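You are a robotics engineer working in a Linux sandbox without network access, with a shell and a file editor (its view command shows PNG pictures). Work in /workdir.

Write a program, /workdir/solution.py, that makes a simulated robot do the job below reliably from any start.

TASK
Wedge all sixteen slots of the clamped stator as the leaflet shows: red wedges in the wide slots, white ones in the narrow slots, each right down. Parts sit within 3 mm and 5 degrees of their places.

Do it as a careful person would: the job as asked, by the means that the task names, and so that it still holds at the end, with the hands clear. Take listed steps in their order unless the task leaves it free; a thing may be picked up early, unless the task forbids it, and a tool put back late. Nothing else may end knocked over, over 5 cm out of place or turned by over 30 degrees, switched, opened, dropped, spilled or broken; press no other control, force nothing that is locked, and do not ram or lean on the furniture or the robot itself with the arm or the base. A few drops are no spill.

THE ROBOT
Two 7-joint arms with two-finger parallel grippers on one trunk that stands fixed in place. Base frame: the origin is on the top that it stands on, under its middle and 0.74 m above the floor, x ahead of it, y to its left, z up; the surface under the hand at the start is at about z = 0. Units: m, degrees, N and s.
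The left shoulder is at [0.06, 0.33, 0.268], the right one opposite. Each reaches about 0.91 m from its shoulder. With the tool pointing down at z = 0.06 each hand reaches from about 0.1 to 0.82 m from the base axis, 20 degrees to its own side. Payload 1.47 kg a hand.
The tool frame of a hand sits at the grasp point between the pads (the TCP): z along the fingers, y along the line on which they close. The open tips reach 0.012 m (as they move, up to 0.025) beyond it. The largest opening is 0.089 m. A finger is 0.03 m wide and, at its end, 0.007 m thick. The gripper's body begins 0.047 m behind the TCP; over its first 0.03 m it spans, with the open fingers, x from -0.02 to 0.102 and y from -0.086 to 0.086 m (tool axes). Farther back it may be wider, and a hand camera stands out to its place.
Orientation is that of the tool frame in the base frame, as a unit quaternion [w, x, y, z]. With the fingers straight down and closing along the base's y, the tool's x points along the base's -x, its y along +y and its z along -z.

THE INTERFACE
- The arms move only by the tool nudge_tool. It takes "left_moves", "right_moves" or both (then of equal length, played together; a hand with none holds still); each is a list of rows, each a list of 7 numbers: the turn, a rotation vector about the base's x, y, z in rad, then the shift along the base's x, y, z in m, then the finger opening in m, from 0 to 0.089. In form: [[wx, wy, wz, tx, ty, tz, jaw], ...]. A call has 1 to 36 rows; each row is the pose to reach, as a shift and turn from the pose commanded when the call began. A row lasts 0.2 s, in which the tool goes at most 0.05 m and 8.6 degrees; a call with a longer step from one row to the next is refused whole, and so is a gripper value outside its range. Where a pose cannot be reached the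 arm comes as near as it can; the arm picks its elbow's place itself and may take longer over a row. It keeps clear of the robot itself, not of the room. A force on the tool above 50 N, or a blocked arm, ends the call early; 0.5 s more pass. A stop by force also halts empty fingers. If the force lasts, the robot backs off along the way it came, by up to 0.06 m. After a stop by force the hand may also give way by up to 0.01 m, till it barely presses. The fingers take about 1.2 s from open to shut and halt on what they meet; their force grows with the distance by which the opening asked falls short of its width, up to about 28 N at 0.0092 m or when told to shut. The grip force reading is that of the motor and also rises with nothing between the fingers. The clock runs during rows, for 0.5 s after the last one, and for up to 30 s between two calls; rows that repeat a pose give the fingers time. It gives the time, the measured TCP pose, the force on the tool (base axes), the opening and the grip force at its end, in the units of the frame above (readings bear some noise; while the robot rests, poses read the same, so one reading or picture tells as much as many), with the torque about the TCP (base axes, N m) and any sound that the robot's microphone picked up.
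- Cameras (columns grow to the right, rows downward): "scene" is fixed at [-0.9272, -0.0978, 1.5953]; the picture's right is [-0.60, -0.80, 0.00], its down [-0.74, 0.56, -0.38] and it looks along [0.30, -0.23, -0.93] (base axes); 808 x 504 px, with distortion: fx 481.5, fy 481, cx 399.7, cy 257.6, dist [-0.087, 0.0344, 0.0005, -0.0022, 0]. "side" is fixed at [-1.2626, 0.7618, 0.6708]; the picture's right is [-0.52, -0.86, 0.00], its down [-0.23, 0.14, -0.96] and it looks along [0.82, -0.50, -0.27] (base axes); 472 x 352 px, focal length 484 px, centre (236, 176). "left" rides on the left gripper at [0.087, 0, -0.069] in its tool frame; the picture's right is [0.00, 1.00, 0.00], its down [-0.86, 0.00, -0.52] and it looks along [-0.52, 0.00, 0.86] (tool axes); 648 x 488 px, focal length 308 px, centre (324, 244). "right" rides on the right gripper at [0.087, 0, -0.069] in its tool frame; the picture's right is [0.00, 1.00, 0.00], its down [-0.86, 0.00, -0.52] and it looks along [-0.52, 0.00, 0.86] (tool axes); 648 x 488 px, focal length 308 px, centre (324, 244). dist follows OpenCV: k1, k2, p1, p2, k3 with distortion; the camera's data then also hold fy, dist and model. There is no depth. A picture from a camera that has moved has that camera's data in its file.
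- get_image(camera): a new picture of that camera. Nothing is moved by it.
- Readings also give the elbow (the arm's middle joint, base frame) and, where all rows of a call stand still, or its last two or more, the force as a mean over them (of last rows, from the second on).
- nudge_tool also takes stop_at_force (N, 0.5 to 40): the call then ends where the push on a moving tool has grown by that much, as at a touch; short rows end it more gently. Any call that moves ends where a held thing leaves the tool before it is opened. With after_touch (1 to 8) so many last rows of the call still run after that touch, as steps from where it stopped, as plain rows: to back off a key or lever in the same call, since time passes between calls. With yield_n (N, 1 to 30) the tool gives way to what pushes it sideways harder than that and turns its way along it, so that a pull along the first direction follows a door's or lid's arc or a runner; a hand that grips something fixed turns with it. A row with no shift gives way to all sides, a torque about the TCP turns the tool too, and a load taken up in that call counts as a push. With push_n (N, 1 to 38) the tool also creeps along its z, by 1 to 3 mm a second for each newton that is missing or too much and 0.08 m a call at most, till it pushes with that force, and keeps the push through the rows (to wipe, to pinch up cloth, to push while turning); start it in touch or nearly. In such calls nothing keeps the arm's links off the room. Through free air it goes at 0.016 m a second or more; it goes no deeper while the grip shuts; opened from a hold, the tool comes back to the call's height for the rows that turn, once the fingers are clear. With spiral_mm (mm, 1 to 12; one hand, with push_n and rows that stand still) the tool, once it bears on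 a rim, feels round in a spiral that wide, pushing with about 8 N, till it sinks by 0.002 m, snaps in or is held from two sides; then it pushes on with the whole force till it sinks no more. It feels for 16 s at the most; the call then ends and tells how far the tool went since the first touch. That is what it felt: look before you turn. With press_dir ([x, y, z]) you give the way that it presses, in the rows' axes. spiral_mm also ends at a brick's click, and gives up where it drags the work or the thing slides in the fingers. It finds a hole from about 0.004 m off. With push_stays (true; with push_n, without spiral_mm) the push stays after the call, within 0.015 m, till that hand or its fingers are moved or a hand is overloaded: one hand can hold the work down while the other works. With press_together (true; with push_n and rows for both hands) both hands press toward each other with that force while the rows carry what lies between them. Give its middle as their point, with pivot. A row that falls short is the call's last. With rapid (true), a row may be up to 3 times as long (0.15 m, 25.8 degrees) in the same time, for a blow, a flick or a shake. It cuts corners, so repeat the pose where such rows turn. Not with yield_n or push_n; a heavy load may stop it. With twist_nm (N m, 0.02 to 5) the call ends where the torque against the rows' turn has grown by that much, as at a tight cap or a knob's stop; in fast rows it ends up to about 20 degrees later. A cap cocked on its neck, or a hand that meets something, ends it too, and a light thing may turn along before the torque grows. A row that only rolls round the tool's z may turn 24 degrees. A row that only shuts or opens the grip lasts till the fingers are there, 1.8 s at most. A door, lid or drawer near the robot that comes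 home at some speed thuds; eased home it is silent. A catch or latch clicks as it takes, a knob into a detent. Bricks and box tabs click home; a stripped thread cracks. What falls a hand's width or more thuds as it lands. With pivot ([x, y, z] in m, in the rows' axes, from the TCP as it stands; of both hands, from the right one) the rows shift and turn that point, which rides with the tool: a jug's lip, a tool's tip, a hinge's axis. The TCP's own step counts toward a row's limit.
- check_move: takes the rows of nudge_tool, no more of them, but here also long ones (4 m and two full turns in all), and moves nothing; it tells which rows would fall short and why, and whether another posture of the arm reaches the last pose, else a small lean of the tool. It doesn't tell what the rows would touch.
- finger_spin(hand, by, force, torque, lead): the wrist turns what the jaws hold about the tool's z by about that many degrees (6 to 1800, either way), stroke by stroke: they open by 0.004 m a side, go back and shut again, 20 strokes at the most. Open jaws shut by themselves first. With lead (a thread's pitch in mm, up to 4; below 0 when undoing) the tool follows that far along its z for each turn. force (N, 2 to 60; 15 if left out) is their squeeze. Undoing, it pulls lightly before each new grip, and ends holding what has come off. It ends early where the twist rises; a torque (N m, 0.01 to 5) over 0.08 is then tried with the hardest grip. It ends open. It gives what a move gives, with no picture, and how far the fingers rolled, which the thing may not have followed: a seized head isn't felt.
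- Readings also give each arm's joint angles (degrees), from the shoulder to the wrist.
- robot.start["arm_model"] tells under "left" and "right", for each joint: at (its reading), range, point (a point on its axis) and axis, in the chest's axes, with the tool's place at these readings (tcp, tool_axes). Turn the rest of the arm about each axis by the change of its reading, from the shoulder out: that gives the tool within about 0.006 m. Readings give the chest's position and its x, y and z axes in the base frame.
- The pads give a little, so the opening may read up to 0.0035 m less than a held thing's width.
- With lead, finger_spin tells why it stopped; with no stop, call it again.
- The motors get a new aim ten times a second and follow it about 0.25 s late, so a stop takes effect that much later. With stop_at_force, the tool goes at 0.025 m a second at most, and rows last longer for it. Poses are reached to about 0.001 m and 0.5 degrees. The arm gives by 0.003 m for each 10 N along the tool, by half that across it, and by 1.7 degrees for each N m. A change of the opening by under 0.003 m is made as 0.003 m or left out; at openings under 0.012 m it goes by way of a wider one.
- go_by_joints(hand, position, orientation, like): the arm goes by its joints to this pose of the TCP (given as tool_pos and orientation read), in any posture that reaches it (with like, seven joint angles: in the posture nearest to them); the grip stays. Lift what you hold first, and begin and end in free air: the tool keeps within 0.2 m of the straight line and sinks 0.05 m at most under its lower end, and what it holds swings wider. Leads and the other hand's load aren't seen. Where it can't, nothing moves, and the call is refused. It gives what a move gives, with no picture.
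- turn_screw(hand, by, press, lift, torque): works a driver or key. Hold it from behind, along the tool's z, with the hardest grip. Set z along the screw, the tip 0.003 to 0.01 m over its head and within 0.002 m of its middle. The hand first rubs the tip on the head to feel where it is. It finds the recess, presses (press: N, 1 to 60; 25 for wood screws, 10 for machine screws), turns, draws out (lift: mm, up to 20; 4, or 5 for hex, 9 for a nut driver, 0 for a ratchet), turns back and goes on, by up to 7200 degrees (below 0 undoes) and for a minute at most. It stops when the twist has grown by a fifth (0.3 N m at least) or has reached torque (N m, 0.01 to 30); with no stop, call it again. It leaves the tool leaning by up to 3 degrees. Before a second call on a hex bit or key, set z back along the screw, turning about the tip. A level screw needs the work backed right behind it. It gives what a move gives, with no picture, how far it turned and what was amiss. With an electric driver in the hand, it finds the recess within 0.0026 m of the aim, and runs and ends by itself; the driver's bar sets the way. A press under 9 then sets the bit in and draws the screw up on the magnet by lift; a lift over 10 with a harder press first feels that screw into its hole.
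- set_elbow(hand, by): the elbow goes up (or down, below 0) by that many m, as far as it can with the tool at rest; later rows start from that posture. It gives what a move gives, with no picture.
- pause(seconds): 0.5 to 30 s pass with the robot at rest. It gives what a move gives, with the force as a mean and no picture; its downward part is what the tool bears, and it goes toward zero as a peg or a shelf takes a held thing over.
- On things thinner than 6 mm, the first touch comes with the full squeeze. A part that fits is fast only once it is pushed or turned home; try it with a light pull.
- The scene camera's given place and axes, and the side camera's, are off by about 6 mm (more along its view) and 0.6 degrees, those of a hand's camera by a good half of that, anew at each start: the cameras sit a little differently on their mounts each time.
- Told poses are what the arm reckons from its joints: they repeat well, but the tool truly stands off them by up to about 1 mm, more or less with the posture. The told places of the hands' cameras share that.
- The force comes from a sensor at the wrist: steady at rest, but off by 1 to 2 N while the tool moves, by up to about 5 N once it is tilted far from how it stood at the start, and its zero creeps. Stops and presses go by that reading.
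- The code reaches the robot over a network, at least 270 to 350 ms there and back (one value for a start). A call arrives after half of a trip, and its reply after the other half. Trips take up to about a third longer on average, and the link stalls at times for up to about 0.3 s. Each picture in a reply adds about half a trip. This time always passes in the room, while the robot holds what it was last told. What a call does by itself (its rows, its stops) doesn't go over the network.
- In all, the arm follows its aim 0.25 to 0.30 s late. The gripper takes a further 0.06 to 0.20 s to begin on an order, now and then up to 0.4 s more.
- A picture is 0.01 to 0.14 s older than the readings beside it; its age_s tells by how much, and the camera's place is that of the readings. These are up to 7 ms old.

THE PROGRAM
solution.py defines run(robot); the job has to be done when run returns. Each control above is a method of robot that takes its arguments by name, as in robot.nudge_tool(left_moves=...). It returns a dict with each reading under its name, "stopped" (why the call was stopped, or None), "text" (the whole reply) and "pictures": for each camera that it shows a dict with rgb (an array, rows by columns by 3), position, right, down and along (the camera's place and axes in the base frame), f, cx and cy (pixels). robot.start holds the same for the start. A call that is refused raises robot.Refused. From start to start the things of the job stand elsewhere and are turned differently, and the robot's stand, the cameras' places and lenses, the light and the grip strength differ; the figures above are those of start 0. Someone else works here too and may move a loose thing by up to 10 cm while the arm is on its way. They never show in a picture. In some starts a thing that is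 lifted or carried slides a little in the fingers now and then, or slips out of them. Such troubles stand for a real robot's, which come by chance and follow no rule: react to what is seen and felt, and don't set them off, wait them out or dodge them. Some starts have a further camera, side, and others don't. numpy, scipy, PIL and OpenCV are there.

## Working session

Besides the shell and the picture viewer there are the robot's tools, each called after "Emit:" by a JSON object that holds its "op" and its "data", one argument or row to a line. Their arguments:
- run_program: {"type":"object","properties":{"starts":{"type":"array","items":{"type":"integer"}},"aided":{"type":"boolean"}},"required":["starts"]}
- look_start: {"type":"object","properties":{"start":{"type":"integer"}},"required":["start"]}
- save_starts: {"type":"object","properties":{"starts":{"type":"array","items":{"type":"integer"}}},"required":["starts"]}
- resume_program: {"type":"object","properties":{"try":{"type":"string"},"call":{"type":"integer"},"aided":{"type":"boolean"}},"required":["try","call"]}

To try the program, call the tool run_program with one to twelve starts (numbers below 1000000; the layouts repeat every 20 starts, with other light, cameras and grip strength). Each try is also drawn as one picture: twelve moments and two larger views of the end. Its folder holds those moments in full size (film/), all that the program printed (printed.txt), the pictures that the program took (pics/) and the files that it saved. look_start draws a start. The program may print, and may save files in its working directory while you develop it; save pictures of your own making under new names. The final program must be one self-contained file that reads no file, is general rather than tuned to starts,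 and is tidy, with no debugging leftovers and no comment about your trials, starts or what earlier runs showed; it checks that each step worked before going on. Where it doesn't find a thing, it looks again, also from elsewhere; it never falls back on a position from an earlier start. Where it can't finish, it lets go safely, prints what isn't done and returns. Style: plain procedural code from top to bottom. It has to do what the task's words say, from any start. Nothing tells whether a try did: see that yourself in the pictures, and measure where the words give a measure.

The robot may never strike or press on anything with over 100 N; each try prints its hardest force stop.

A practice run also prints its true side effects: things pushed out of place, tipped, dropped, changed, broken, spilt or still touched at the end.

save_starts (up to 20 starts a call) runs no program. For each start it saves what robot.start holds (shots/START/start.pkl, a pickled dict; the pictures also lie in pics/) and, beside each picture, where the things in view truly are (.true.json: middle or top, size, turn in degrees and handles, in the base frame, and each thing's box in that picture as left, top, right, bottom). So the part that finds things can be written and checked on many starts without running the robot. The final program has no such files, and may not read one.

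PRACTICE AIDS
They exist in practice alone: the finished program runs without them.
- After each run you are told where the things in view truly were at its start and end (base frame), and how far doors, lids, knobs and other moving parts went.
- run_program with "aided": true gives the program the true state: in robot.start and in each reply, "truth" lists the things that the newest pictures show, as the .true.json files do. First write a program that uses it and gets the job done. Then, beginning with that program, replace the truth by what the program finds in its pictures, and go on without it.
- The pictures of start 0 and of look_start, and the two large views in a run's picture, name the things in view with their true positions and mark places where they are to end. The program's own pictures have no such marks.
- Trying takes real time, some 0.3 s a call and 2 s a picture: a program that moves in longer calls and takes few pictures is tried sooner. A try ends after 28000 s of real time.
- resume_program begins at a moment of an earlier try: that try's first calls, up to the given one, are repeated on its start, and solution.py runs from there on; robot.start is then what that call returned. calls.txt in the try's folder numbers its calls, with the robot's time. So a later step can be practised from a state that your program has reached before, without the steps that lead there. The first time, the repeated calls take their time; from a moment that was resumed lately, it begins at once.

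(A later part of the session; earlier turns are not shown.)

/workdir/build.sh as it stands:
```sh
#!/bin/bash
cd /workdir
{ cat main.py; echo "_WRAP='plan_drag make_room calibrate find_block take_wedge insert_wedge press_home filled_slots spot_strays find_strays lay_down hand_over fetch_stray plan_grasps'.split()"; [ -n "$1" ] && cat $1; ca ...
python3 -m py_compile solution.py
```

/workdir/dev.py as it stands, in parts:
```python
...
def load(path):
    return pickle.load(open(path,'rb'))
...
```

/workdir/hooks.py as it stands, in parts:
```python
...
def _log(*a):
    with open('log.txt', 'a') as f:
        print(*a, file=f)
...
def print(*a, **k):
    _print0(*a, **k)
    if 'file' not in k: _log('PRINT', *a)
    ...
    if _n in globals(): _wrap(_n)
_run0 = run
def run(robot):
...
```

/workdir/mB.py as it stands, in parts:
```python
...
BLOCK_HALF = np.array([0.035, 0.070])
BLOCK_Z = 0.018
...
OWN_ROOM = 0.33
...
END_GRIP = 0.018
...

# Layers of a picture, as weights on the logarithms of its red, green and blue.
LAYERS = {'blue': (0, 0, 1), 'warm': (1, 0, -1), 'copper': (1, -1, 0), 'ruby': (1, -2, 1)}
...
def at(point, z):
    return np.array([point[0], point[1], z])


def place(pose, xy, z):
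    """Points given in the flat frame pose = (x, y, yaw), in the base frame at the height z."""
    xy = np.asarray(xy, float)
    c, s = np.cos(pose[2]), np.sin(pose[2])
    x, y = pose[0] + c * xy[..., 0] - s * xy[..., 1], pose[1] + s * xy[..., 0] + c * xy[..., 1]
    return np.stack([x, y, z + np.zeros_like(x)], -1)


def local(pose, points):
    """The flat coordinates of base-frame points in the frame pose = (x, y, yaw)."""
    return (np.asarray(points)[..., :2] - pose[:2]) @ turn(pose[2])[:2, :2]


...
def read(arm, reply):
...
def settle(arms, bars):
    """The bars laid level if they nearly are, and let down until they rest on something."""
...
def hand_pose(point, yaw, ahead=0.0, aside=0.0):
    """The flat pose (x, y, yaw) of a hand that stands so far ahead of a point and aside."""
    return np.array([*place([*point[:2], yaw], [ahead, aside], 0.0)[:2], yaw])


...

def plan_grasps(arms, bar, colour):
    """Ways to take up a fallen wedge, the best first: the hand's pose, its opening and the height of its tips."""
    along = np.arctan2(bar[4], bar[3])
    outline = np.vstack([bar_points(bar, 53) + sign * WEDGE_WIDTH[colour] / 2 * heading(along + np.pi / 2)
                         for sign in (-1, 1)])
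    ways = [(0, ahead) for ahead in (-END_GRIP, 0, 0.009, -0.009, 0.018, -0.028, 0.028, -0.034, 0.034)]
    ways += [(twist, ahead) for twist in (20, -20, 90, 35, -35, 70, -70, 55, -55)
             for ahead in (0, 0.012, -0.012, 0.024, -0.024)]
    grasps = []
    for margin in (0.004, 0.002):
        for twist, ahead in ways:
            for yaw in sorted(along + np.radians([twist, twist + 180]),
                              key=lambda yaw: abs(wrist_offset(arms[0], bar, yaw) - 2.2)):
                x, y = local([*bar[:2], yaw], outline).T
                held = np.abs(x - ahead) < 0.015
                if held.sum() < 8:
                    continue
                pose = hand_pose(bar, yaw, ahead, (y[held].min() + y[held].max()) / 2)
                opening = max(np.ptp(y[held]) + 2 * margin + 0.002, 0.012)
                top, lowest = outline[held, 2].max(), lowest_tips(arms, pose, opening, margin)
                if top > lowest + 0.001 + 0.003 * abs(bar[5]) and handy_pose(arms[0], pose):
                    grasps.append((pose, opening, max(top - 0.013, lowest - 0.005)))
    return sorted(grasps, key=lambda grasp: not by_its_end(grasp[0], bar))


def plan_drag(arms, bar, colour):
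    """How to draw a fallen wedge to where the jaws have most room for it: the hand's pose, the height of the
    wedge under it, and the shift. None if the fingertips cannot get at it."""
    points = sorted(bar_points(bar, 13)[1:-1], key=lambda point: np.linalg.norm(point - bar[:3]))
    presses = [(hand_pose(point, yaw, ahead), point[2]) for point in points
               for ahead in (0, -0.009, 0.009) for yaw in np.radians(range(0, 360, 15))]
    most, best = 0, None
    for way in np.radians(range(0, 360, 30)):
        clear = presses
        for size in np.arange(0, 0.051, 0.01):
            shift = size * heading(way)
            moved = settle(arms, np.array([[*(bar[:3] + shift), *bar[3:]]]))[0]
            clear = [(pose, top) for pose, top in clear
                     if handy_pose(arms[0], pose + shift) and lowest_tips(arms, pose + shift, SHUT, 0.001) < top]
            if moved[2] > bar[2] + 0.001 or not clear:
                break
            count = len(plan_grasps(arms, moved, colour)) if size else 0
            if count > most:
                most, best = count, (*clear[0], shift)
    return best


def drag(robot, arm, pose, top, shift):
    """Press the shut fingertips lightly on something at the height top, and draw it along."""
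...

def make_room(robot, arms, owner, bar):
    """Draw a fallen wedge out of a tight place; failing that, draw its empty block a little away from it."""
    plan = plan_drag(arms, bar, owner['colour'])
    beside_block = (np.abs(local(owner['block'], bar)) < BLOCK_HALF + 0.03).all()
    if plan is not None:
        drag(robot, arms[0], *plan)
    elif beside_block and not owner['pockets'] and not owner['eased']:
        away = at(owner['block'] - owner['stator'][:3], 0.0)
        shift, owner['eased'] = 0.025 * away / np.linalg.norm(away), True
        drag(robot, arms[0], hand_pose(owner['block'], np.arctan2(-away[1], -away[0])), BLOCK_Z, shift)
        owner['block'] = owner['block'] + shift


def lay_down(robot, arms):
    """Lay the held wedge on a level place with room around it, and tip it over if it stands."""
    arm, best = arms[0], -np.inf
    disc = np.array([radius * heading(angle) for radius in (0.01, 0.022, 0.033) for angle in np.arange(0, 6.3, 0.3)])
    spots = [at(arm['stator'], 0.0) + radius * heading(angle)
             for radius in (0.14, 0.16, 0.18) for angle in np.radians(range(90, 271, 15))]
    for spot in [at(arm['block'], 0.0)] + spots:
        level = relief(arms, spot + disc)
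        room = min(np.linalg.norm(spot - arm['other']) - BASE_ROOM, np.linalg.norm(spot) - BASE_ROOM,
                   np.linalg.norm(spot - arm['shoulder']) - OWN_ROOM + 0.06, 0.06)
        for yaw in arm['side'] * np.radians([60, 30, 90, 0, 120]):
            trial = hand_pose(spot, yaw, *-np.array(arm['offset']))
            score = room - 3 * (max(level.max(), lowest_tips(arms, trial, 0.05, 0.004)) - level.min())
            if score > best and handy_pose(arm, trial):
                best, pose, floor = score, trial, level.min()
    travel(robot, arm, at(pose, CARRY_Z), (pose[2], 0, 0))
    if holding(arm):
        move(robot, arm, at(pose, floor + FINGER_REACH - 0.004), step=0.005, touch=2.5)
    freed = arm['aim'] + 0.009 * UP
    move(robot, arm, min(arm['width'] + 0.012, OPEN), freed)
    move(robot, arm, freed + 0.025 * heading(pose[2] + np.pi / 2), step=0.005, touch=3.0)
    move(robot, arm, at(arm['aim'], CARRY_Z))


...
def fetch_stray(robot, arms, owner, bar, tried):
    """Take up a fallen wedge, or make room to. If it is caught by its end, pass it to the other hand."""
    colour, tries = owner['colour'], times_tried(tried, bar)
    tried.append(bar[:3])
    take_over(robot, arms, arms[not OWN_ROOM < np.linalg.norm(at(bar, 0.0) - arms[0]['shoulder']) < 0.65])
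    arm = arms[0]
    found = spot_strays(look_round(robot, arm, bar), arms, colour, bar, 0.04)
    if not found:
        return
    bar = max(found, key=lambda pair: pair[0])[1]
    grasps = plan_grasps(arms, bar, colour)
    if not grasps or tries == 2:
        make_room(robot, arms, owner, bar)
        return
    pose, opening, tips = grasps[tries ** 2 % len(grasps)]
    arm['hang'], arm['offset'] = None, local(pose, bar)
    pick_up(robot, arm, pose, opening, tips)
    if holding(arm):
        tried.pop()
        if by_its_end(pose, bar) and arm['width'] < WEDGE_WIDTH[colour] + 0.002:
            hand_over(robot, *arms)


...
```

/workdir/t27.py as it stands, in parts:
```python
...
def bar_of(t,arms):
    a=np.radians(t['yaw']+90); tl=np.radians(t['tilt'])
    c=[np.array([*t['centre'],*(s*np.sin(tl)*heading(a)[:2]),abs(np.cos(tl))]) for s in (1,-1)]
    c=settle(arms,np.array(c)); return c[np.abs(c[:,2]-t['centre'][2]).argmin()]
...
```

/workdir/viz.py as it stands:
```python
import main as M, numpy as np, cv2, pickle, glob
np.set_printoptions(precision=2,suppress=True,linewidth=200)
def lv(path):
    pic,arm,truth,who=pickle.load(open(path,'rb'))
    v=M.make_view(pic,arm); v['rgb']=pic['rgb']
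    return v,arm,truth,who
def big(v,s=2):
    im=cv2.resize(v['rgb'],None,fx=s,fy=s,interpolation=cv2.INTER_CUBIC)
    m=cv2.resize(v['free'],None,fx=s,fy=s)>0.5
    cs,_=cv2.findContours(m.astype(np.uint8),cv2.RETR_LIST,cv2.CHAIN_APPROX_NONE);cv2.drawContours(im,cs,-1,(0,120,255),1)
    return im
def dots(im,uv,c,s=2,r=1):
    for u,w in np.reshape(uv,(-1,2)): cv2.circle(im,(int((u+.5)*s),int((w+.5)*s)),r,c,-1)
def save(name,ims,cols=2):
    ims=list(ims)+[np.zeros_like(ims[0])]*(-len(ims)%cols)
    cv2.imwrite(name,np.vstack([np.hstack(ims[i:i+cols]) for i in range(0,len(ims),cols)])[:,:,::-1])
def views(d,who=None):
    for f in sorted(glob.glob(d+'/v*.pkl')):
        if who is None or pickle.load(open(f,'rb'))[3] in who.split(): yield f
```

```bash
cd /workdir && cp mB.py main.py && cat > p2.py <<'E'
s=open('main.py').read()
def rep(a,b):
    global s
    assert s.count(a)==1,(s.count(a),a)
    s=s.replace(a,b)
rep("""# Layers of a picture""","""# How the hand may stand to a fallen wedge: its twist (degrees) and how far ahead of the wedge's middle it is (m).
STRAIGHT = [(0, ahead) for ahead in (-END_GRIP, 0, 0.009, -0.009, 0.018, -0.028, 0.028, -0.034, 0.034)]
ASKEW = [(twist, ahead) for twist in (20, -20, 35, -35, 90, 70, -70) for ahead in (0, 0.012, -0.012, 0.024, -0.024)]

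# Layers of a picture""")
rep("def plan_grasps(arms, bar, colour):","def plan_grasps(arms, bar, colour, ways):")
rep("""    ways = [(0, ahead) for ahead in (-END_GRIP, 0, 0.009, -0.009, 0.018, -0.028, 0.028, -0.034, 0.034)]
    ways += [(twist, ahead) for twist in (20, -20, 90, 35, -35, 70, -70, 55, -55)
             for ahead in (0, 0.012, -0.012, 0.024, -0.024)]
""","")
rep('''def plan_drag(arms, bar, colour):
    """How to draw a fallen wedge to where the jaws have most room for it: the hand's pose, the height of the
    wedge under it, and the shift. None if the fingertips cannot get at it."""
''','''def jaw_room(arms, bar, colour):
    """How many straight grasps there are for a fallen wedge, and how many others."""
    return [len(plan_grasps(arms, bar, colour, ways)) for ways in (STRAIGHT, ASKEW)]


def plan_drag(arms, bar, colour):
    """How to draw a fallen wedge to where the jaws have most room for it: the hand's pose, the height of the
    wedge under it, and the shift. None if the fingertips cannot get it to a better place."""
''')
rep("""    most, best = 0, None
""","""    most, best = jaw_room(arms, bar, colour), None
""")
rep("""            count = len(plan_grasps(arms, moved, colour)) if size else 0
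            if count > most:
                most, best = count, (*clear[0], shift)
""","""            room = jaw_room(arms, moved, colour) if size else most
            if room > most:
                most, best = room, (*clear[0], shift)
""")
i=s.index("def make_room("); j=s.index("def lay_down(")
s=s[:i]+'''def make_room(robot, arms, owner, bar):
    """Draw a fallen wedge out of a tight place; failing that, draw its empty block a little away from it.
    Tells whether there was such a thing to try."""
    plan = plan_drag(arms, bar, owner['colour'])
    beside_block = (np.abs(local(owner['block'], bar)) < BLOCK_HALF + 0.03).all()
    if plan is None and beside_block and not owner['pockets'] and not owner['eased']:
        away = at(owner['block'] - owner['stator'][:3], 0.0)
        shift, owner['eased'] = 0.025 * away / np.linalg.norm(away), True
        plan = hand_pose(owner['block'], np.arctan2(-away[1], -away[0])), BLOCK_Z, shift
        owner['block'] = owner['block'] + shift
    if plan is not None:
        drag(robot, arms[0], *plan)
    return plan is not None


'''+s[j:]
rep("""    grasps = plan_grasps(arms, bar, colour)
    if not grasps or tries == 2:
        make_room(robot, arms, owner, bar)
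        return
    pose, opening, tips = grasps[tries ** 2 % len(grasps)]
""","""    straight = plan_grasps(arms, bar, colour, STRAIGHT)
    grasps = straight + plan_grasps(arms, bar, colour, ASKEW)
    cramped = not grasps or (tries == 2 if len(straight) > 2 else tries % 2 == 0)
    if (cramped and make_room(robot, arms, owner, bar)) or not grasps:
        return
    pose, opening, tips = grasps[tries * (tries - 1) % len(grasps)]
""")
open('main.py','w').write(s)
E
python3 p2.py && python3 -m py_compile main.py && awk 'length>120' main.py; cat > t30.py <<'E'
from t27 import *
import time
n=0
C=[(c[0][0],c[0][0],c[3],c[1],c[2]) for c in pickle.load(open('cases.pkl','rb')) if c[2]['block'] is not None]
for run,f,t,arm,o in S+C:
    arms=[arm,o]; b=bar_of(t,arms); col='red' if t['name'][0]=='w' else 'white'
    if np.linalg.norm(at(b,0)-arm['shoulder'])<OWN_ROOM: arms=arms[::-1]
    r=jaw_room(arms,b,col); n+=1
    if r[0]<3:
        t0=time.time()
        p=plan_drag(arms,b,col)
        after=p and jaw_room(arms,settle(arms,np.array([[*(b[:3]+p[2]),*b[3:]]]))[0],col)
        print(f[5:-4],local(arm['stator'],b).round(3)*1000,b[2].round(3),b[3:].round(2),r,p and p[2].round(3),after,round(time.time()-t0,1))
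print(n)
E
python3 t30.py
```

```text
013_start2/v0045 [-14. 130.] 0.001 [0.89 0.45 0.  ] [1, 4] [ 0.01 -0.01  0.  ] [3, 8] 3.1
013_start34/v0171 [-19.  -0.] 0.027 [0.02 1.   0.  ] [0, 0] [0.02 0.   0.  ] [3, 2] 1.7
015_start17/v0102 [-44. 118.] 0.001 [0.91 0.41 0.  ] [0, 0] [0.04 0.03 0.  ] [8, 12] 2.3
015_start17/v0139 [-8. 10.] 0.027 [-0.72 -0.69  0.  ] [0, 0] [ 0.01 -0.01  0.  ] [2, 0] 1.9
015_start17/v0208 [  59. -229.] 0.042 [ 0.36 -0.15  0.92] [0, 26] [-0.04 -0.03  0.  ] [16, 52] 5.2
015_start17/v0225 [ 72. -99.] 0.001 [0.97 0.26 0.  ] [2, 4] [ 0.04 -0.03  0.  ] [18, 40] 1.9
015_start17/v0244 [ 43. -55.] 0.019 [-0.6 -0.8  0. ] [0, 0] [-0.03 -0.04  0.  ] [8, 14] 1.3
015_start19/v0119 [-18. 109.] 0.001 [0.91 0.41 0.  ] [0, 0] None None 1.3
015_start19/v0199 [ -28. -118.] 0.001 [0.74 0.67 0.  ] [0, 0] [-0.05  0.    0.  ] [3, 6] 2.5
015_start19/v0233 [2. 3.] 0.027 [ 0.52 -0.86  0.  ] [1, 0] [-0.   -0.01  0.  ] [3, 0] 2.4
015_start21/v0102 [ 80. 120.] 0.001 [0.63 0.78 0.  ] [0, 6] [-0.05  0.    0.  ] [1, 4] 2.3
015_start21/v0119 [16.  9.] 0.027 [ 0.45 -0.89  0.  ] [0, 0] [-0.02 -0.01  0.  ] [4, 3] 1.5
015_start21/v0203 [ -47. -145.] 0.001 [-0.83  0.56  0.  ] [0, 5] [0.05 0.   0.  ] [8, 35] 2.6
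015_start21/v0222 [ -56. -118.] 0.001 [ 0.59 -0.81  0.  ] [0, 2] [-0.04  0.03  0.  ] [10, 21] 2.8
015_start21/v0241 [ -43. -115.] 0.001 [ 0.87 -0.5   0.  ] [0, 2] [-0.05  0.    0.  ] [12, 21] 3.2
019_start10/v0067 [ 62. 155.] 0.001 [0.45 0.89 0.  ] [0, 5] [ 0.01 -0.02  0.  ] [1, 4] 2.2
019_start10/v0256 [-23. 129.] 0.001 [0.92 0.39 0.  ] [0, 3] [-0.05  0.    0.  ] [26, 35] 3.0
019_start10/v0585 [-86.  -7.] 0.001 [-0.31  0.95  0.  ] [0, 4] [-0.05  0.    0.  ] [18, 53] 3.0
019_start10/v0697 [ -52. -158.] 0.001 [1.   0.09 0.  ] [0, 4] [-0.04  0.03  0.  ] [36, 84] 3.8
019_start17/v0067 [-80.  58.] 0.001 [-0.09  1.    0.  ] [0, 0] [-0.05  0.    0.  ] [8, 26] 2.3
019_start17/v0310 [-92.  15.] 0.001 [0.72 0.69 0.  ] [0, 11] [-0.05  0.    0.  ] [12, 64] 3.2
019_start17/v0380 [-268.  185.] 0.001 [ 0.91 -0.41  0.  ] [0, 0] None None 1.3
019_start17/v0678 [ 110. -140.] 0.001 [ 0.53 -0.85  0.  ] [0, 23] [-0.05  0.    0.  ] [2, 4] 4.9
019_start19/v0067 [ 21. 110.] 0.001 [ 0.99 -0.12  0.  ] [0, 0] None None 1.2
019_start19/v0236 [-9. -5.] 0.027 [ 0.52 -0.86  0.  ] [0, 0] [0.01 0.01 0.  ] [6, 3] 2.1
019_start19/v0627 [ 43. -68.] 0.019 [0.72 0.69 0.  ] [0, 2] [-0.03 -0.04  0.  ] [12, 23] 2.6
019_start19/v0814 [-3. 14.] 0.033 [ 0.96 -0.12  0.24] [0, 0] [ 0.01 -0.02  0.  ] [6, 0] 2.1
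019_start24/v0101 [ 16. 124.] 0.001 [ 0.64 -0.77  0.  ] [0, 0] [-0.03  0.    0.  ] [7, 16] 2.3
019_start24/v0214 [-123.  156.] 0.001 [ 0.22 -0.97  0.  ] [0, 8] [-0.   -0.05  0.  ] [6, 68] 4.2
019_start24/v0250 [ -3. 121.] 0.001 [1. 0. 0.] [0, 2] [-0.04  0.03  0.  ] [21, 37] 3.1
019_start24/v0496 [ 329. -326.] 0.001 [0.77 0.64 0.  ] [0, 36] None None 5.7
019_start24/v0650 [14.  5.] 0.027 [ 0.28 -0.96  0.  ] [0, 0] [-0.01  0.    0.  ] [2, 0] 1.8
022_start20/v0302 [   1. -126.] 0.001 [ 0.93 -0.37  0.  ] [0, 0] None None 1.6
022_start21/v0961 [ -44. -113.] 0.001 [-0.81 -0.59  0.  ] [0, 0] [ 0.04 -0.03  0.  ] [8, 15] 2.4
022_start22/v0303 [-48. -57.] 0.019 [-0.98  0.17  0.  ] [0, 8] [-0.04 -0.03  0.  ] [22, 61] 2.8
022_start24/v0338 [ -53. -118.] 0.001 [-0.67 -0.74  0.  ] [1, 3] [-0.05  0.    0.  ] [8, 16] 2.8
022_start24/v0457 [ 1. 11.] 0.027 [ 1.   -0.05  0.  ] [0, 0] [-0.   -0.01  0.  ] [6, 4] 2.1
022_start25/v0747 [2. 8.] 0.027 [0.71 0.71 0.  ] [2, 0] [-0.   -0.01  0.  ] [4, 4] 2.4
022_start30/v0332 [-6. -5.] 0.027 [ 0.67 -0.74  0.  ] [1, 0] [0.01 0.01 0.  ] [3, 2] 2.3
022_start30/v0372 [-3. -1.] 0.027 [ 0.64 -0.77  0.  ] [1, 0] [ 0.01 -0.01  0.  ] [4, 2] 2.5
022_start39/v0356 [  52. -187.] 0.001 [-0.79  0.62  0.  ] [0, 15] [0.04 0.   0.  ] [0, 48] 3.3
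023_start23/v0627 [-55. -39.] 0.071 [-0.22  0.97  0.  ] [1, 9] [-0.   -0.01  0.  ] [4, 14] 3.1
023_start23/v0652 [-58. -36.] 0.071 [-0.22  0.97  0.  ] [1, 9] [ 0.01 -0.01  0.  ] [3, 11] 3.2
023_start40/v0454 [-20. -20.] 0.055 [-0.2  -0.23  0.95] [0, 0] [0.01 0.02 0.  ] [12, 44] 2.0
023_start40/v0701 [-1.  6.] 0.027 [-0.79 -0.62  0.  ] [2, 0] [-0.01 -0.01  0.  ] [4, 0] 2.4
023_start40/v0940 [ 2. -8.] 0.027 [-0.97  0.24  0.  ] [0, 0] [-0.01  0.01  0.  ] [6, 3] 2.3
023_start41/v0311 [  15. -131.] 0.001 [-0.98 -0.19  0.  ] [0, 22] [ 0.04 -0.03  0.  ] [18, 64] 4.9
023_start46/v0356 [-82. -95.] 0.001 [ 0.95 -0.33  0.  ] [0, 0] [-0.01  0.    0.  ] [0, 2] 1.7
023_start47/v0999 [-83. -97.] 0.001 [ 0.81 -0.59  0.  ] [0, 9] [-0.04  0.03  0.  ] [25, 69] 3.2
023_start48/v0339 [  17. -129.] 0.001 [-0.45  0.89  0.  ] [0, 1] [0.03 0.   0.  ] [11, 6] 1.6
023_start53/v0285 [ -30. -121.] 0.001 [-0.57 -0.82  0.  ] [0, 0] [-0.05  0.    0.  ] [7, 24] 2.0
023_start53/v0308 [ -59. -124.] 0.001 [-0.57 -0.82  0.  ] [1, 3] [-0.05  0.    0.  ] [14, 75] 3.4
023_start55/v0793 [2. 6.] 0.027 [-0.5   0.87  0.  ] [2, 0] [-0.   -0.01  0.  ] [3, 0] 2.4
137
```

```bash
cd /workdir && sed -i "s/ plan_grasps'.split/'.split/; s/'plan_drag make_room/'jaw_room0 plan_drag make_room/" build.sh && python3 - <<'E'
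s=open('/workdir/hooks.py').read()
s=s.replace("_run0 = run","""_pu0 = pick_up
def pick_up(robot, arm, pose, opening, tips):
    _log('       plan', pose, round(opening, 4), round(tips, 4), 'offset', arm['offset'])
    _pu0(robot, arm, pose, opening, tips)
_run0 = run""")
open('/workdir/hooks.py','w').write(s)
E
sed -i 's/find_strays //' build.sh; ./build.sh x7.py
```

```text
(no output)
```

Emit:
{"op": "run_program", "data": {
  "starts": [23,47,49,44,45,50,51,54,56,57,58,59],
  "aided": true
}}

```text
start 23: the program ran to its end; ended at 1383 s after 514 calls; force stops 0; side effects: none; picture: runs/024_start23/film.png
truly, at the start (base frame, m): narrow wedge middle [0.243, -0.187, 0.026], turned -109.0 degrees; wide wedge middle [0.266, 0.124, 0.026], turned -89.0 degrees; wide wedge middle [0.267, 0.086, 0.026], turned -89.0 degrees; narrow wedge middle [0.277, -0.199, 0.026], turned -109.0 degrees; narrow wedge middle [0.264, -0.235, 0.026], turned -109.0 degrees; wide wedge middle [0.302, 0.125, 0.026], turned -89.0 degrees; wide wedge middle [0.303, 0.087, 0.026], turned -89.0 degrees; narrow wedge middle [0.311, -0.211, 0.026], turned -109.0 degrees; narrow wedge middle [0.298, -0.247, 0.026], turned -109.0 degrees; stator leaflet middle [0.572, -0.011, 0.133], turned -82.0 degrees; narrow wedge block middle [0.253, -0.211, 0.009], turned -109.0 degrees; wide wedge block middle [0.248, 0.104, 0.009], turned -89.0 degrees; spinner nut middle [0.302, 0.272, 0.012], turned -90.0 degrees; small thumb nut middle [0.245, 0.287, 0.007], turned -90.0 degrees; drive collar middle [0.298, 0.33, 0.005], turned -90.0 degrees
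truly, at the end (base frame, m): wide wedge middle [0.317, -0.003, 0.052], turned 11.0 degrees; wide wedge middle [0.332, -0.077, 0.052], turned 10.0 degrees; narrow wedge middle [0.346, -0.071, 0.052], turned -142.0 degrees; narrow wedge middle [0.294, -0.019, 0.052], turned 57.0 degrees; wide wedge middle [0.362, -0.047, 0.052], turned -101.0 degrees; wide wedge middle [0.288, -0.047, 0.052], turned -79.0 degrees; narrow wedge middle [0.294, -0.061, 0.052], turned 124.0 degrees; narrow wedge middle [0.356, -0.061, 0.052], turned -122.0 degrees; wide wedge middle [0.318, -0.077, 0.052], turned -10.0 degrees; wide wedge middle [0.333, -0.003, 0.052], turned -12.0 degrees; narrow wedge middle [0.346, -0.009, 0.052], turned -33.0 degrees; narrow wedge middle [0.304, -0.071, 0.052], turned -34.0 degrees; wide wedge middle [0.288, -0.033, 0.052], turned 79.0 degrees; wide wedge middle [0.362, -0.033, 0.052], turned -79.0 degrees; narrow wedge middle [0.356, -0.019, 0.052], turned -59.0 degrees; narrow wedge middle [0.304, -0.009, 0.052], turned -145.0 degrees
All eight red wedges are in and down.
All eight white wedges are in and down.

start 47: the program ran to its end; ended at 1441 s after 532 calls; force stops 0; side effects: none; picture: runs/024_start47/film.png
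truly, at the start (base frame, m): wide wedge middle [0.229, 0.226, 0.026], turned -78.0 degrees; wide wedge middle [0.237, 0.189, 0.026], turned -78.0 degrees; narrow wedge middle [0.157, -0.122, 0.026], turned -98.0 degrees; narrow wedge middle [0.152, -0.16, 0.026], turned -98.0 degrees; wide wedge middle [0.264, 0.233, 0.026], turned -78.0 degrees; wide wedge middle [0.272, 0.196, 0.026], turned -78.0 degrees; narrow wedge middle [0.193, -0.128, 0.026], turned -98.0 degrees; narrow wedge middle [0.187, -0.165, 0.026], turned -98.0 degrees; wide wedge middle [0.3, 0.24, 0.026], turned -78.0 degrees; wide wedge middle [0.307, 0.203, 0.026], turned -78.0 degrees; narrow wedge middle [0.229, -0.133, 0.026], turned -98.0 degrees; narrow wedge middle [0.223, -0.171, 0.026], turned -98.0 degrees; wide wedge middle [0.335, 0.247, 0.026], turned -78.0 degrees; wide wedge middle [0.343, 0.21, 0.026], turned -78.0 degrees; narrow wedge middle [0.264, -0.138, 0.026], turned -98.0 degrees; narrow wedge middle [0.259, -0.176, 0.026], turned -98.0 degrees
truly, at the end (base frame, m): wide wedge middle [0.362, 0.003, 0.052], turned -101.0 degrees; wide wedge middle [0.318, 0.047, 0.052], turned -169.0 degrees; narrow wedge middle [0.304, -0.021, 0.052], turned -34.0 degrees; narrow wedge middle [0.294, 0.031, 0.052], turned 56.0 degrees; wide wedge middle [0.332, -0.026, 0.052], turned 11.0 degrees; wide wedge middle [0.318, -0.027, 0.052], turned -11.0 degrees; narrow wedge middle [0.294, -0.011, 0.052], turned 124.0 degrees; narrow wedge middle [0.356, -0.011, 0.052], turned -124.0 degrees; wide wedge middle [0.289, 0.003, 0.052], turned -79.0 degrees; wide wedge middle [0.288, 0.017, 0.052], turned 79.0 degrees; narrow wedge middle [0.346, 0.041, 0.052], turned -34.0 degrees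; narrow wedge middle [0.346, -0.021, 0.052], turned -146.0 degrees; wide wedge middle [0.332, 0.047, 0.052], turned -11.0 degrees; wide wedge middle [0.362, 0.017, 0.052], turned -78.0 degrees; narrow wedge middle [0.356, 0.031, 0.052], turned -56.0 degrees; narrow wedge middle [0.304, 0.041, 0.052], turned -144.0 degrees
All eight red wedges are in and down.
All eight white wedges are in and down.

start 49: the program ran to its end; ended at 2143 s after 809 calls; force stops 0; side effects: none; picture: runs/024_start49/film.png
truly, at the start (base frame, m): narrow wedge middle [0.269, -0.225, 0.026], turned -71.0 degrees; narrow wedge middle [0.282, -0.261, 0.026], turned -71.0 degrees; narrow wedge middle [0.303, -0.214, 0.026], turned -71.0 degrees; narrow wedge middle [0.316, -0.25, 0.026], turned -71.0 degrees; narrow wedge middle [0.337, -0.202, 0.026], turned -71.0 degrees; narrow wedge middle [0.35, -0.238, 0.026], turned -71.0 degrees; narrow wedge middle [0.371, -0.19, 0.026], turned -71.0 degrees; narrow wedge middle [0.384, -0.226, 0.026], turned -71.0 degrees; stator leaflet middle [0.532, 0.036, 0.133], turned -95.0 degrees; narrow wedge block middle [0.327, -0.226, 0.009], turned -71.0 degrees; wide wedge block middle [0.18, 0.126, 0.009], turned -126.0 degrees; spinner nut middle [0.302, 0.272, 0.012], turned -90.0 degrees; small thumb nut middle [0.245, 0.287, 0.007], turned -90.0 degrees; drive collar middle [0.298, 0.33, 0.005], turned -90.0 degrees; fan impeller middle [0.402, 0.365, 0.011], turned -90.0 degrees; small thumb nut middle [0.245, 0.335, 0.007], turned -90.0 degrees
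truly, at the end (base frame, m): wide wedge middle [0.362, -0.047, 0.052], turned -102.0 degrees; wide wedge middle [0.332, -0.076, 0.052], turned 11.0 degrees; narrow wedge middle [0.356, -0.061, 0.052], turned -124.0 degrees; narrow wedge middle [0.294, -0.019, 0.052], turned -123.0 degrees; wide wedge middle [0.318, -0.076, 0.052], turned -11.0 degrees; wide wedge middle [0.288, -0.047, 0.052], turned -80.0 degrees; narrow wedge middle [0.304, -0.071, 0.052], turned -34.0 degrees; narrow wedge middle [0.345, -0.071, 0.052], turned -146.0 degrees; wide wedge middle [0.288, -0.033, 0.052], turned -102.0 degrees; wide wedge middle [0.318, -0.003, 0.052], turned -168.0 degrees; narrow wedge middle [0.304, -0.009, 0.052], turned -145.0 degrees; narrow wedge middle [0.294, -0.061, 0.052], turned -55.0 degrees; wide wedge middle [0.332, -0.003, 0.052], turned -10.0 degrees; wide wedge middle [0.362, -0.033, 0.052], turned -78.0 degrees; narrow wedge middle [0.356, -0.019, 0.052], turned -56.0 degrees; narrow wedge middle [0.346, -0.009, 0.052], turned -32.0 degrees
All eight red wedges are in and down.
All eight white wedges are in and down.

start 44: the program ran to its end; ended at 3524 s after 1270 calls; force stops 0; side effects: none; picture: runs/024_start44/film.png
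truly, at the start (base frame, m): wide wedge middle [0.265, 0.254, 0.026], turned -117.0 degrees; stator leaflet middle [0.444, 0.109, 0.133], turned -103.0 degrees; fan impeller middle [0.302, 0.465, 0.011], turned -90.0 degrees; fan motor leaflet middle [0.483, 0.63, 0.133], turned -90.0 degrees; wide wedge block middle [0.208, 0.262, 0.009], turned -117.0 degrees; motor rotor middle [0.175, 0.505, 0.065], turned -90.0 degrees; narrow wedge block middle [0.18, -0.142, 0.009], turned -117.0 degrees; rotor block middle [0.175, 0.505, 0.013], turned -90.0 degrees
truly, at the end (base frame, m): wide wedge middle [0.262, 0.053, 0.052], turned -102.0 degrees; wide wedge middle [0.218, 0.097, 0.052], turned 10.0 degrees; narrow wedge middle [0.204, 0.091, 0.052], turned -146.0 degrees; narrow wedge middle [0.246, 0.029, 0.052], turned 35.0 degrees; wide wedge middle [0.218, 0.023, 0.052], turned -11.0 degrees; wide wedge middle [0.232, 0.023, 0.052], turned 9.0 degrees; narrow wedge middle [0.194, 0.081, 0.052], turned -125.0 degrees; narrow wedge middle [0.256, 0.039, 0.052], turned 56.0 degrees; wide wedge middle [0.188, 0.068, 0.052], turned 78.0 degrees; wide wedge middle [0.188, 0.053, 0.052], turned -79.0 degrees; narrow wedge middle [0.246, 0.091, 0.052], turned -33.0 degrees; narrow wedge middle [0.204, 0.029, 0.052], turned 147.0 degrees; wide wedge middle [0.261, 0.068, 0.052], turned -79.0 degrees; wide wedge middle [0.232, 0.097, 0.052], turned -11.0 degrees; narrow wedge middle [0.256, 0.081, 0.052], turned -56.0 degrees
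Trouble: the right arm was stopped on its way (stopped in row 1 (right hand): the held thing left the tool; the commanded pose is now the measured one)
All eight red wedges are in and down.
Not done: 1 of the white wedges.

start 45: the program ran to its end; ended at 3168 s after 1165 calls; force stops 0; side effects: none; picture: runs/024_start45/film.png
truly, at the start (base frame, m): narrow wedge middle [0.331, -0.162, 0.026], turned -86.0 degrees; narrow wedge middle [0.333, -0.2, 0.026], turned -86.0 degrees; narrow wedge middle [0.366, -0.159, 0.026], turned -86.0 degrees; narrow wedge middle [0.369, -0.197, 0.026], turned -86.0 degrees; narrow wedge middle [0.402, -0.157, 0.026], turned -86.0 degrees; narrow wedge middle [0.405, -0.195, 0.026], turned -86.0 degrees; wide wedge middle [0.261, 0.181, 0.026], turned -79.0 degrees; narrow wedge middle [0.438, -0.154, 0.026], turned -86.0 degrees; narrow wedge middle [0.441, -0.192, 0.026], turned -86.0 degrees; spinner nut middle [0.302, 0.322, 0.012], turned -90.0 degrees; fan impeller middle [0.402, 0.415, 0.011], turned -90.0 degrees; drive collar middle [0.298, 0.38, 0.005], turned -90.0 degrees; narrow wedge block middle [0.386, -0.177, 0.009], turned -86.0 degrees; wide wedge block middle [0.204, 0.19, 0.009], turned -79.0 degrees; stator leaflet middle [0.597, -0.039, 0.133], turned -85.0 degrees; motor rotor middle [0.275, 0.455, 0.065], turned -90.0 degrees
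truly, at the end (base frame, m): wide wedge middle [0.317, 0.047, 0.052], turned -169.0 degrees; wide wedge middle [0.332, -0.026, 0.052], turned -168.0 degrees; narrow wedge middle [0.346, -0.021, 0.052], turned -146.0 degrees; narrow wedge middle [0.356, -0.011, 0.052], turned -124.0 degrees; wide wedge middle [0.362, 0.003, 0.052], turned 79.0 degrees; wide wedge middle [0.288, 0.003, 0.052], turned -79.0 degrees; narrow wedge middle [0.294, -0.011, 0.052], turned -56.0 degrees; narrow wedge middle [0.304, -0.021, 0.052], turned -34.0 degrees; wide wedge middle [0.318, -0.027, 0.052], turned -11.0 degrees; wide wedge middle [0.333, 0.047, 0.052], turned -11.0 degrees; narrow wedge middle [0.304, 0.041, 0.052], turned -146.0 degrees; wide wedge middle [0.288, 0.017, 0.052], turned 79.0 degrees; wide wedge middle [0.362, 0.018, 0.052], turned -78.0 degrees; narrow wedge middle [0.356, 0.031, 0.052], turned -54.0 degrees; narrow wedge middle [0.346, 0.041, 0.052], turned -37.0 degrees
All eight red wedges are in and down.
Not done: 1 of the white wedges.

start 50: the program ran to its end; ended at 1212 s after 451 calls; force stops 0; side effects: none; picture: runs/024_start50/film.png
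truly, at the start (base frame, m): wide wedge middle [0.268, 0.13, 0.026], turned -108.0 degrees; wide wedge middle [0.257, 0.094, 0.026], turned -108.0 degrees; narrow wedge middle [0.231, -0.288, 0.026], turned -75.0 degrees; narrow wedge middle [0.241, -0.325, 0.026], turned -75.0 degrees; wide wedge middle [0.302, 0.119, 0.026], turned -108.0 degrees; wide wedge middle [0.291, 0.083, 0.026], turned -108.0 degrees; narrow wedge middle [0.266, -0.279, 0.026], turned -75.0 degrees; wide wedge middle [0.337, 0.108, 0.026], turned -108.0 degrees; wide wedge middle [0.325, 0.072, 0.026], turned -108.0 degrees; narrow wedge middle [0.301, -0.27, 0.026], turned -75.0 degrees; narrow wedge middle [0.311, -0.306, 0.026], turned -75.0 degrees; wide wedge middle [0.371, 0.097, 0.026], turned -108.0 degrees; wide wedge middle [0.36, 0.061, 0.026], turned -108.0 degrees; narrow wedge middle [0.336, -0.26, 0.026], turned -75.0 degrees; narrow wedge middle [0.346, -0.297, 0.026], turned -75.0 degrees; wide wedge block middle [0.314, 0.095, 0.009], turned -108.0 degrees
truly, at the end (base frame, m): wide wedge middle [0.318, -0.053, 0.052], turned 11.0 degrees; wide wedge middle [0.362, -0.097, 0.052], turned -101.0 degrees; narrow wedge middle [0.294, -0.069, 0.052], turned -123.0 degrees; narrow wedge middle [0.356, -0.11, 0.052], turned -124.0 degrees; wide wedge middle [0.333, -0.126, 0.052], turned 11.0 degrees; wide wedge middle [0.318, -0.127, 0.052], turned -10.0 degrees; narrow wedge middle [0.346, -0.121, 0.052], turned -148.0 degrees; narrow wedge middle [0.304, -0.121, 0.052], turned -34.0 degrees; wide wedge middle [0.289, -0.097, 0.052], turned -79.0 degrees; wide wedge middle [0.288, -0.082, 0.052], turned 79.0 degrees; narrow wedge middle [0.294, -0.111, 0.052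], turned 124.0 degrees; narrow wedge middle [0.304, -0.059, 0.052], turned -147.0 degrees; wide wedge middle [0.332, -0.053, 0.052], turned -11.0 degrees; wide wedge middle [0.362, -0.082, 0.052], turned -78.0 degrees; narrow wedge middle [0.346, -0.059, 0.052], turned -33.0 degrees; narrow wedge middle [0.356, -0.069, 0.052], turned -55.0 degrees
All eight red wedges are in and down.
All eight white wedges are in and down.

start 51: the program ran to its end; ended at 1230 s after 451 calls; force stops 0; side effects: none; picture: runs/024_start51/film.png
truly, at the start (base frame, m): narrow wedge middle [0.258, -0.088, 0.026], turned -101.0 degrees; narrow wedge middle [0.293, -0.095, 0.026], turned -101.0 degrees; narrow wedge middle [0.285, -0.132, 0.026], turned -101.0 degrees; wide wedge middle [0.241, 0.275, 0.026], turned -71.0 degrees; wide wedge middle [0.254, 0.239, 0.026], turned -71.0 degrees; narrow wedge middle [0.328, -0.102, 0.026], turned -101.0 degrees; narrow wedge middle [0.321, -0.139, 0.026], turned -101.0 degrees; stator leaflet middle [0.525, 0.002, 0.133], turned -85.0 degrees; narrow wedge block middle [0.272, -0.11, 0.009], turned -101.0 degrees; spinner nut middle [0.302, 0.372, 0.012], turned -90.0 degrees; motor rotor middle [0.275, 0.505, 0.065], turned -90.0 degrees; fan impeller middle [0.402, 0.465, 0.011], turned -90.0 degrees; drive collar middle [0.298, 0.43, 0.005], turned -90.0 degrees; small thumb nut middle [0.245, 0.387, 0.007], turned -90.0 degrees; small thumb nut middle [0.245, 0.435, 0.007], turned -90.0 degrees; rotor block middle [0.275, 0.505, 0.013], turned -90.0 degrees
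truly, at the end (base frame, m): wide wedge middle [0.318, 0.097, 0.052], turned -168.0 degrees; wide wedge middle [0.332, 0.023, 0.052], turned -170.0 degrees; narrow wedge middle [0.346, 0.029, 0.052], turned -147.0 degrees; narrow wedge middle [0.294, 0.081, 0.052], turned -126.0 degrees; wide wedge middle [0.362, 0.053, 0.052], turned -101.0 degrees; wide wedge middle [0.289, 0.053, 0.052], turned -79.0 degrees; narrow wedge middle [0.294, 0.039, 0.052], turned -56.0 degrees; narrow wedge middle [0.356, 0.039, 0.052], turned -125.0 degrees; wide wedge middle [0.318, 0.024, 0.052], turned -11.0 degrees; wide wedge middle [0.288, 0.067, 0.052], turned 76.0 degrees; narrow wedge middle [0.346, 0.091, 0.052], turned -33.0 degrees; narrow wedge middle [0.304, 0.029, 0.052], turned -34.0 degrees; wide wedge middle [0.332, 0.097, 0.052], turned -13.0 degrees; wide wedge middle [0.362, 0.067, 0.052], turned -79.0 degrees; narrow wedge middle [0.356, 0.081, 0.052], turned -56.0 degrees; narrow wedge middle [0.304, 0.091, 0.052], turned -146.0 degrees
All eight red wedges are in and down.
All eight white wedges are in and down.

start 54: the program ran to its end; ended at 1106 s after 408 calls; force stops 0; side effects: none; picture: runs/024_start54/film.png
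truly, at the start (base frame, m): narrow wedge middle [0.293, -0.195, 0.026], turned -94.0 degrees; narrow wedge middle [0.291, -0.232, 0.026], turned -94.0 degrees; stator leaflet middle [0.468, 0.043, 0.133], turned -97.0 degrees; narrow wedge block middle [0.238, -0.21, 0.009], turned -94.0 degrees; fan impeller middle [0.302, 0.415, 0.011], turned -90.0 degrees; wide wedge block middle [0.211, 0.233, 0.009], turned -103.0 degrees; fan motor leaflet middle [0.483, 0.58, 0.133], turned -90.0 degrees; motor rotor middle [0.175, 0.455, 0.065], turned -90.0 degrees; rotor block middle [0.175, 0.455, 0.013], turned -90.0 degrees
truly, at the end (base frame, m): wide wedge middle [0.218, 0.047, 0.052], turned 13.0 degrees; wide wedge middle [0.262, 0.003, 0.052], turned -104.0 degrees; narrow wedge middle [0.246, -0.021, 0.052], turned -145.0 degrees; narrow wedge middle [0.194, 0.031, 0.052], turned 60.0 degrees; wide wedge middle [0.232, -0.027, 0.052], turned 11.0 degrees; wide wedge middle [0.218, -0.027, 0.052], turned -11.0 degrees; narrow wedge middle [0.204, -0.021, 0.052], turned -34.0 degrees; narrow wedge middle [0.256, -0.01, 0.052], turned -124.0 degrees; wide wedge middle [0.188, 0.003, 0.052], turned -79.0 degrees; wide wedge middle [0.188, 0.017, 0.052], turned 78.0 degrees; narrow wedge middle [0.204, 0.041, 0.052], turned -147.0 degrees; narrow wedge middle [0.194, -0.011, 0.052], turned 124.0 degrees; wide wedge middle [0.232, 0.047, 0.052], turned -11.0 degrees; wide wedge middle [0.262, 0.018, 0.052], turned -79.0 degrees; narrow wedge middle [0.256, 0.031, 0.052], turned -54.0 degrees; narrow wedge middle [0.246, 0.041, 0.052], turned -34.0 degrees
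All eight red wedges are in and down.
All eight white wedges are in and down.

start 56: the program ran to its end; ended at 1462 s after 545 calls; force stops 0; side effects: none; picture: runs/024_start56/film.png
truly, at the start (base frame, m): wide wedge middle [0.191, 0.215, 0.026], turned -91.0 degrees; wide wedge middle [0.191, 0.177, 0.026], turned -91.0 degrees; narrow wedge middle [0.153, -0.147, 0.026], turned -86.0 degrees; narrow wedge middle [0.155, -0.184, 0.026], turned -86.0 degrees; wide wedge middle [0.227, 0.214, 0.026], turned -91.0 degrees; wide wedge middle [0.227, 0.176, 0.026], turned -91.0 degrees; narrow wedge middle [0.188, -0.144, 0.026], turned -86.0 degrees; narrow wedge middle [0.191, -0.182, 0.026], turned -86.0 degrees; wide wedge middle [0.263, 0.214, 0.026], turned -91.0 degrees; wide wedge middle [0.263, 0.176, 0.026], turned -91.0 degrees; narrow wedge middle [0.224, -0.141, 0.026], turned -86.0 degrees; narrow wedge middle [0.227, -0.179, 0.026], turned -86.0 degrees; wide wedge middle [0.299, 0.213, 0.026], turned -91.0 degrees; wide wedge middle [0.299, 0.175, 0.026], turned -91.0 degrees; narrow wedge middle [0.26, -0.138, 0.026], turned -86.0 degrees; narrow wedge middle [0.263, -0.176, 0.026], turned -86.0 degrees
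truly, at the end (base frame, m): wide wedge middle [0.318, 0.047, 0.052], turned 12.0 degrees; wide wedge middle [0.362, 0.003, 0.052], turned -101.0 degrees; narrow wedge middle [0.346, -0.021, 0.052], turned -148.0 degrees; narrow wedge middle [0.294, 0.031, 0.052], turned 57.0 degrees; wide wedge middle [0.332, -0.026, 0.052], turned 11.0 degrees; wide wedge middle [0.317, -0.027, 0.052], turned -11.0 degrees; narrow wedge middle [0.294, -0.011, 0.052], turned 127.0 degrees; narrow wedge middle [0.356, -0.01, 0.052], turned -123.0 degrees; wide wedge middle [0.288, 0.003, 0.052], turned -77.0 degrees; wide wedge middle [0.288, 0.018, 0.052], turned 79.0 degrees; narrow wedge middle [0.304, 0.041, 0.052], turned -146.0 degrees; narrow wedge middle [0.304, -0.021, 0.052], turned -34.0 degrees; wide wedge middle [0.332, 0.047, 0.052], turned -11.0 degrees; wide wedge middle [0.362, 0.017, 0.052], turned -77.0 degrees; narrow wedge middle [0.356, 0.031, 0.052], turned -56.0 degrees; narrow wedge middle [0.346, 0.041, 0.052], turned -34.0 degrees
All eight red wedges are in and down.
All eight white wedges are in and down.

start 57: the program ran to its end; ended at 1420 s after 521 calls; force stops 0; side effects: none; picture: runs/024_start57/film.png
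truly, at the start (base frame, m): narrow wedge middle [0.337, -0.1, 0.026], turned -113.0 degrees; narrow wedge middle [0.323, -0.135, 0.026], turned -113.0 degrees; narrow wedge middle [0.371, -0.114, 0.026], turned -113.0 degrees; narrow wedge middle [0.356, -0.149, 0.026], turned -113.0 degrees; narrow wedge middle [0.404, -0.128, 0.026], turned -113.0 degrees; narrow wedge middle [0.389, -0.163, 0.026], turned -113.0 degrees; narrow wedge middle [0.437, -0.142, 0.026], turned -113.0 degrees; narrow wedge middle [0.423, -0.177, 0.026], turned -113.0 degrees; stator leaflet middle [0.585, 0.053, 0.133], turned -88.0 degrees; narrow wedge block middle [0.38, -0.138, 0.009], turned -113.0 degrees; wide wedge block middle [0.235, 0.208, 0.009], turned -60.0 degrees; spinner nut middle [0.302, 0.372, 0.012], turned -90.0 degrees; drive collar middle [0.298, 0.43, 0.005], turned -90.0 degrees; fan impeller middle [0.402, 0.465, 0.011], turned -90.0 degrees; motor rotor middle [0.275, 0.505, 0.065], turned -90.0 degrees; rotor block middle [0.275, 0.505, 0.013], turned -90.0 degrees
truly, at the end (base frame, m): wide wedge middle [0.318, 0.097, 0.052], turned -169.0 degrees; wide wedge middle [0.318, 0.023, 0.052], turned -11.0 degrees; narrow wedge middle [0.346, 0.029, 0.052], turned -147.0 degrees; narrow wedge middle [0.294, 0.081, 0.052], turned -124.0 degrees; wide wedge middle [0.361, 0.053, 0.052], turned 78.0 degrees; wide wedge middle [0.288, 0.053, 0.052], turned -79.0 degrees; narrow wedge middle [0.294, 0.039, 0.052], turned -56.0 degrees; narrow wedge middle [0.356, 0.039, 0.052], turned -126.0 degrees; wide wedge middle [0.332, 0.023, 0.052], turned 9.0 degrees; wide wedge middle [0.332, 0.097, 0.052], turned -13.0 degrees; narrow wedge middle [0.346,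 0.091, 0.052], turned -34.0 degrees; narrow wedge middle [0.304, 0.029, 0.052], turned -34.0 degrees; wide wedge middle [0.289, 0.068, 0.052], turned -101.0 degrees; wide wedge middle [0.362, 0.068, 0.052], turned -79.0 degrees; narrow wedge middle [0.356, 0.081, 0.052], turned -58.0 degrees; narrow wedge middle [0.304, 0.091, 0.052], turned -147.0 degrees
All eight red wedges are in and down.
All eight white wedges are in and down.

start 58: the program ran to its end; ended at 1510 s after 552 calls; force stops 0; side effects: none; picture: runs/024_start58/film.png
truly, at the start (base frame, m): wide wedge middle [0.224, 0.117, 0.026], turned -82.0 degrees; wide wedge middle [0.229, 0.079, 0.026], turned -82.0 degrees; narrow wedge middle [0.259, -0.23, 0.026], turned -115.0 degrees; narrow wedge middle [0.243, -0.264, 0.026], turned -115.0 degrees; wide wedge middle [0.26, 0.122, 0.026], turned -82.0 degrees; wide wedge middle [0.265, 0.084, 0.026], turned -82.0 degrees; narrow wedge middle [0.292, -0.245, 0.026], turned -115.0 degrees; narrow wedge middle [0.276, -0.28, 0.026], turned -115.0 degrees; wide wedge middle [0.295, 0.127, 0.026], turned -82.0 degrees; wide wedge middle [0.301, 0.09, 0.026], turned -82.0 degrees; narrow wedge middle [0.324, -0.26, 0.026], turned -115.0 degrees; narrow wedge middle [0.308, -0.295, 0.026], turned -115.0 degrees; wide wedge middle [0.331, 0.132, 0.026], turned -82.0 degrees; wide wedge middle [0.336, 0.095, 0.026], turned -82.0 degrees; narrow wedge middle [0.357, -0.276, 0.026], turned -115.0 degrees; narrow wedge middle [0.341, -0.31, 0.026], turned -115.0 degrees
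truly, at the end (base frame, m): wide wedge middle [0.317, -0.053, 0.052], turned 12.0 degrees; wide wedge middle [0.332, -0.127, 0.052], turned 12.0 degrees; narrow wedge middle [0.304, -0.121, 0.052], turned -34.0 degrees; narrow wedge middle [0.356, -0.11, 0.052], turned -124.0 degrees; wide wedge middle [0.362, -0.097, 0.052], turned -101.0 degrees; wide wedge middle [0.289, -0.097, 0.052], turned -79.0 degrees; narrow wedge middle [0.294, -0.111, 0.052], turned -56.0 degrees; narrow wedge middle [0.346, -0.121, 0.052], turned -146.0 degrees; wide wedge middle [0.318, -0.127, 0.052], turned -11.0 degrees; wide wedge middle [0.333, -0.053, 0.052], turned -11.0 degrees; narrow wedge middle [0.304, -0.059, 0.052], turned -146.0 degrees; narrow wedge middle [0.294, -0.069, 0.052], turned -124.0 degrees; wide wedge middle [0.288, -0.083, 0.052], turned 79.0 degrees; wide wedge middle [0.362, -0.083, 0.052], turned -79.0 degrees; narrow wedge middle [0.356, -0.069, 0.052], turned -59.0 degrees; narrow wedge middle [0.346, -0.058, 0.052], turned -34.0 degrees
All eight red wedges are in and down.
All eight white wedges are in and down.

start 59: the program ran to its end; ended at 1899 s after 714 calls; force stops 0; side effects: none; picture: runs/024_start59/film.png
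truly, at the start (base frame, m): wide wedge middle [0.222, 0.101, 0.026], turned -91.0 degrees; wide wedge middle [0.259, 0.138, 0.026], turned -91.0 degrees; wide wedge middle [0.258, 0.1, 0.026], turned -91.0 degrees; narrow wedge middle [0.221, -0.206, 0.026], turned -87.0 degrees; narrow wedge middle [0.223, -0.244, 0.026], turned -87.0 degrees; wide wedge middle [0.295, 0.137, 0.026], turned -91.0 degrees; wide wedge middle [0.294, 0.099, 0.026], turned -91.0 degrees; narrow wedge middle [0.259, -0.242, 0.026], turned -87.0 degrees; wide wedge middle [0.331, 0.136, 0.026], turned -91.0 degrees; wide wedge middle [0.33, 0.098, 0.026], turned -91.0 degrees; narrow wedge middle [0.293, -0.202, 0.026], turned -87.0 degrees; narrow wedge middle [0.295, -0.24, 0.026], turned -87.0 degrees; stator leaflet middle [0.512, -0.036, 0.133], turned -77.0 degrees; wide wedge block middle [0.276, 0.119, 0.009], turned -91.0 degrees; narrow wedge block middle [0.24, -0.224, 0.009], turned -87.0 degrees; spinner nut middle [0.252, 0.272, 0.012], turned -90.0 degrees
truly, at the end (base frame, m): wide wedge middle [0.312, -0.047, 0.052], turned -101.0 degrees; wide wedge middle [0.268, -0.076, 0.052], turned -11.0 degrees; narrow wedge middle [0.296, -0.071, 0.052], turned -146.0 degrees; narrow wedge middle [0.306, -0.061, 0.052], turned -124.0 degrees; wide wedge middle [0.282, -0.076, 0.052], turned 11.0 degrees; wide wedge middle [0.238, -0.047, 0.052], turned -77.0 degrees; narrow wedge middle [0.244, -0.061, 0.052], turned -56.0 degrees; narrow wedge middle [0.255, -0.071, 0.052], turned -34.0 degrees; wide wedge middle [0.238, -0.033, 0.052], turned -102.0 degrees; wide wedge middle [0.268, -0.003, 0.052], turned -169.0 degrees; narrow wedge middle [0.254, -0.009, 0.052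], turned -147.0 degrees; narrow wedge middle [0.244, -0.019, 0.052], turned -123.0 degrees; wide wedge middle [0.282, -0.003, 0.052], turned -11.0 degrees; wide wedge middle [0.312, -0.032, 0.052], turned -79.0 degrees; narrow wedge middle [0.306, -0.019, 0.052], turned -58.0 degrees; narrow wedge middle [0.296, -0.009, 0.052], turned -34.0 degrees
All eight red wedges are in and down.
All eight white wedges are in and down.
```

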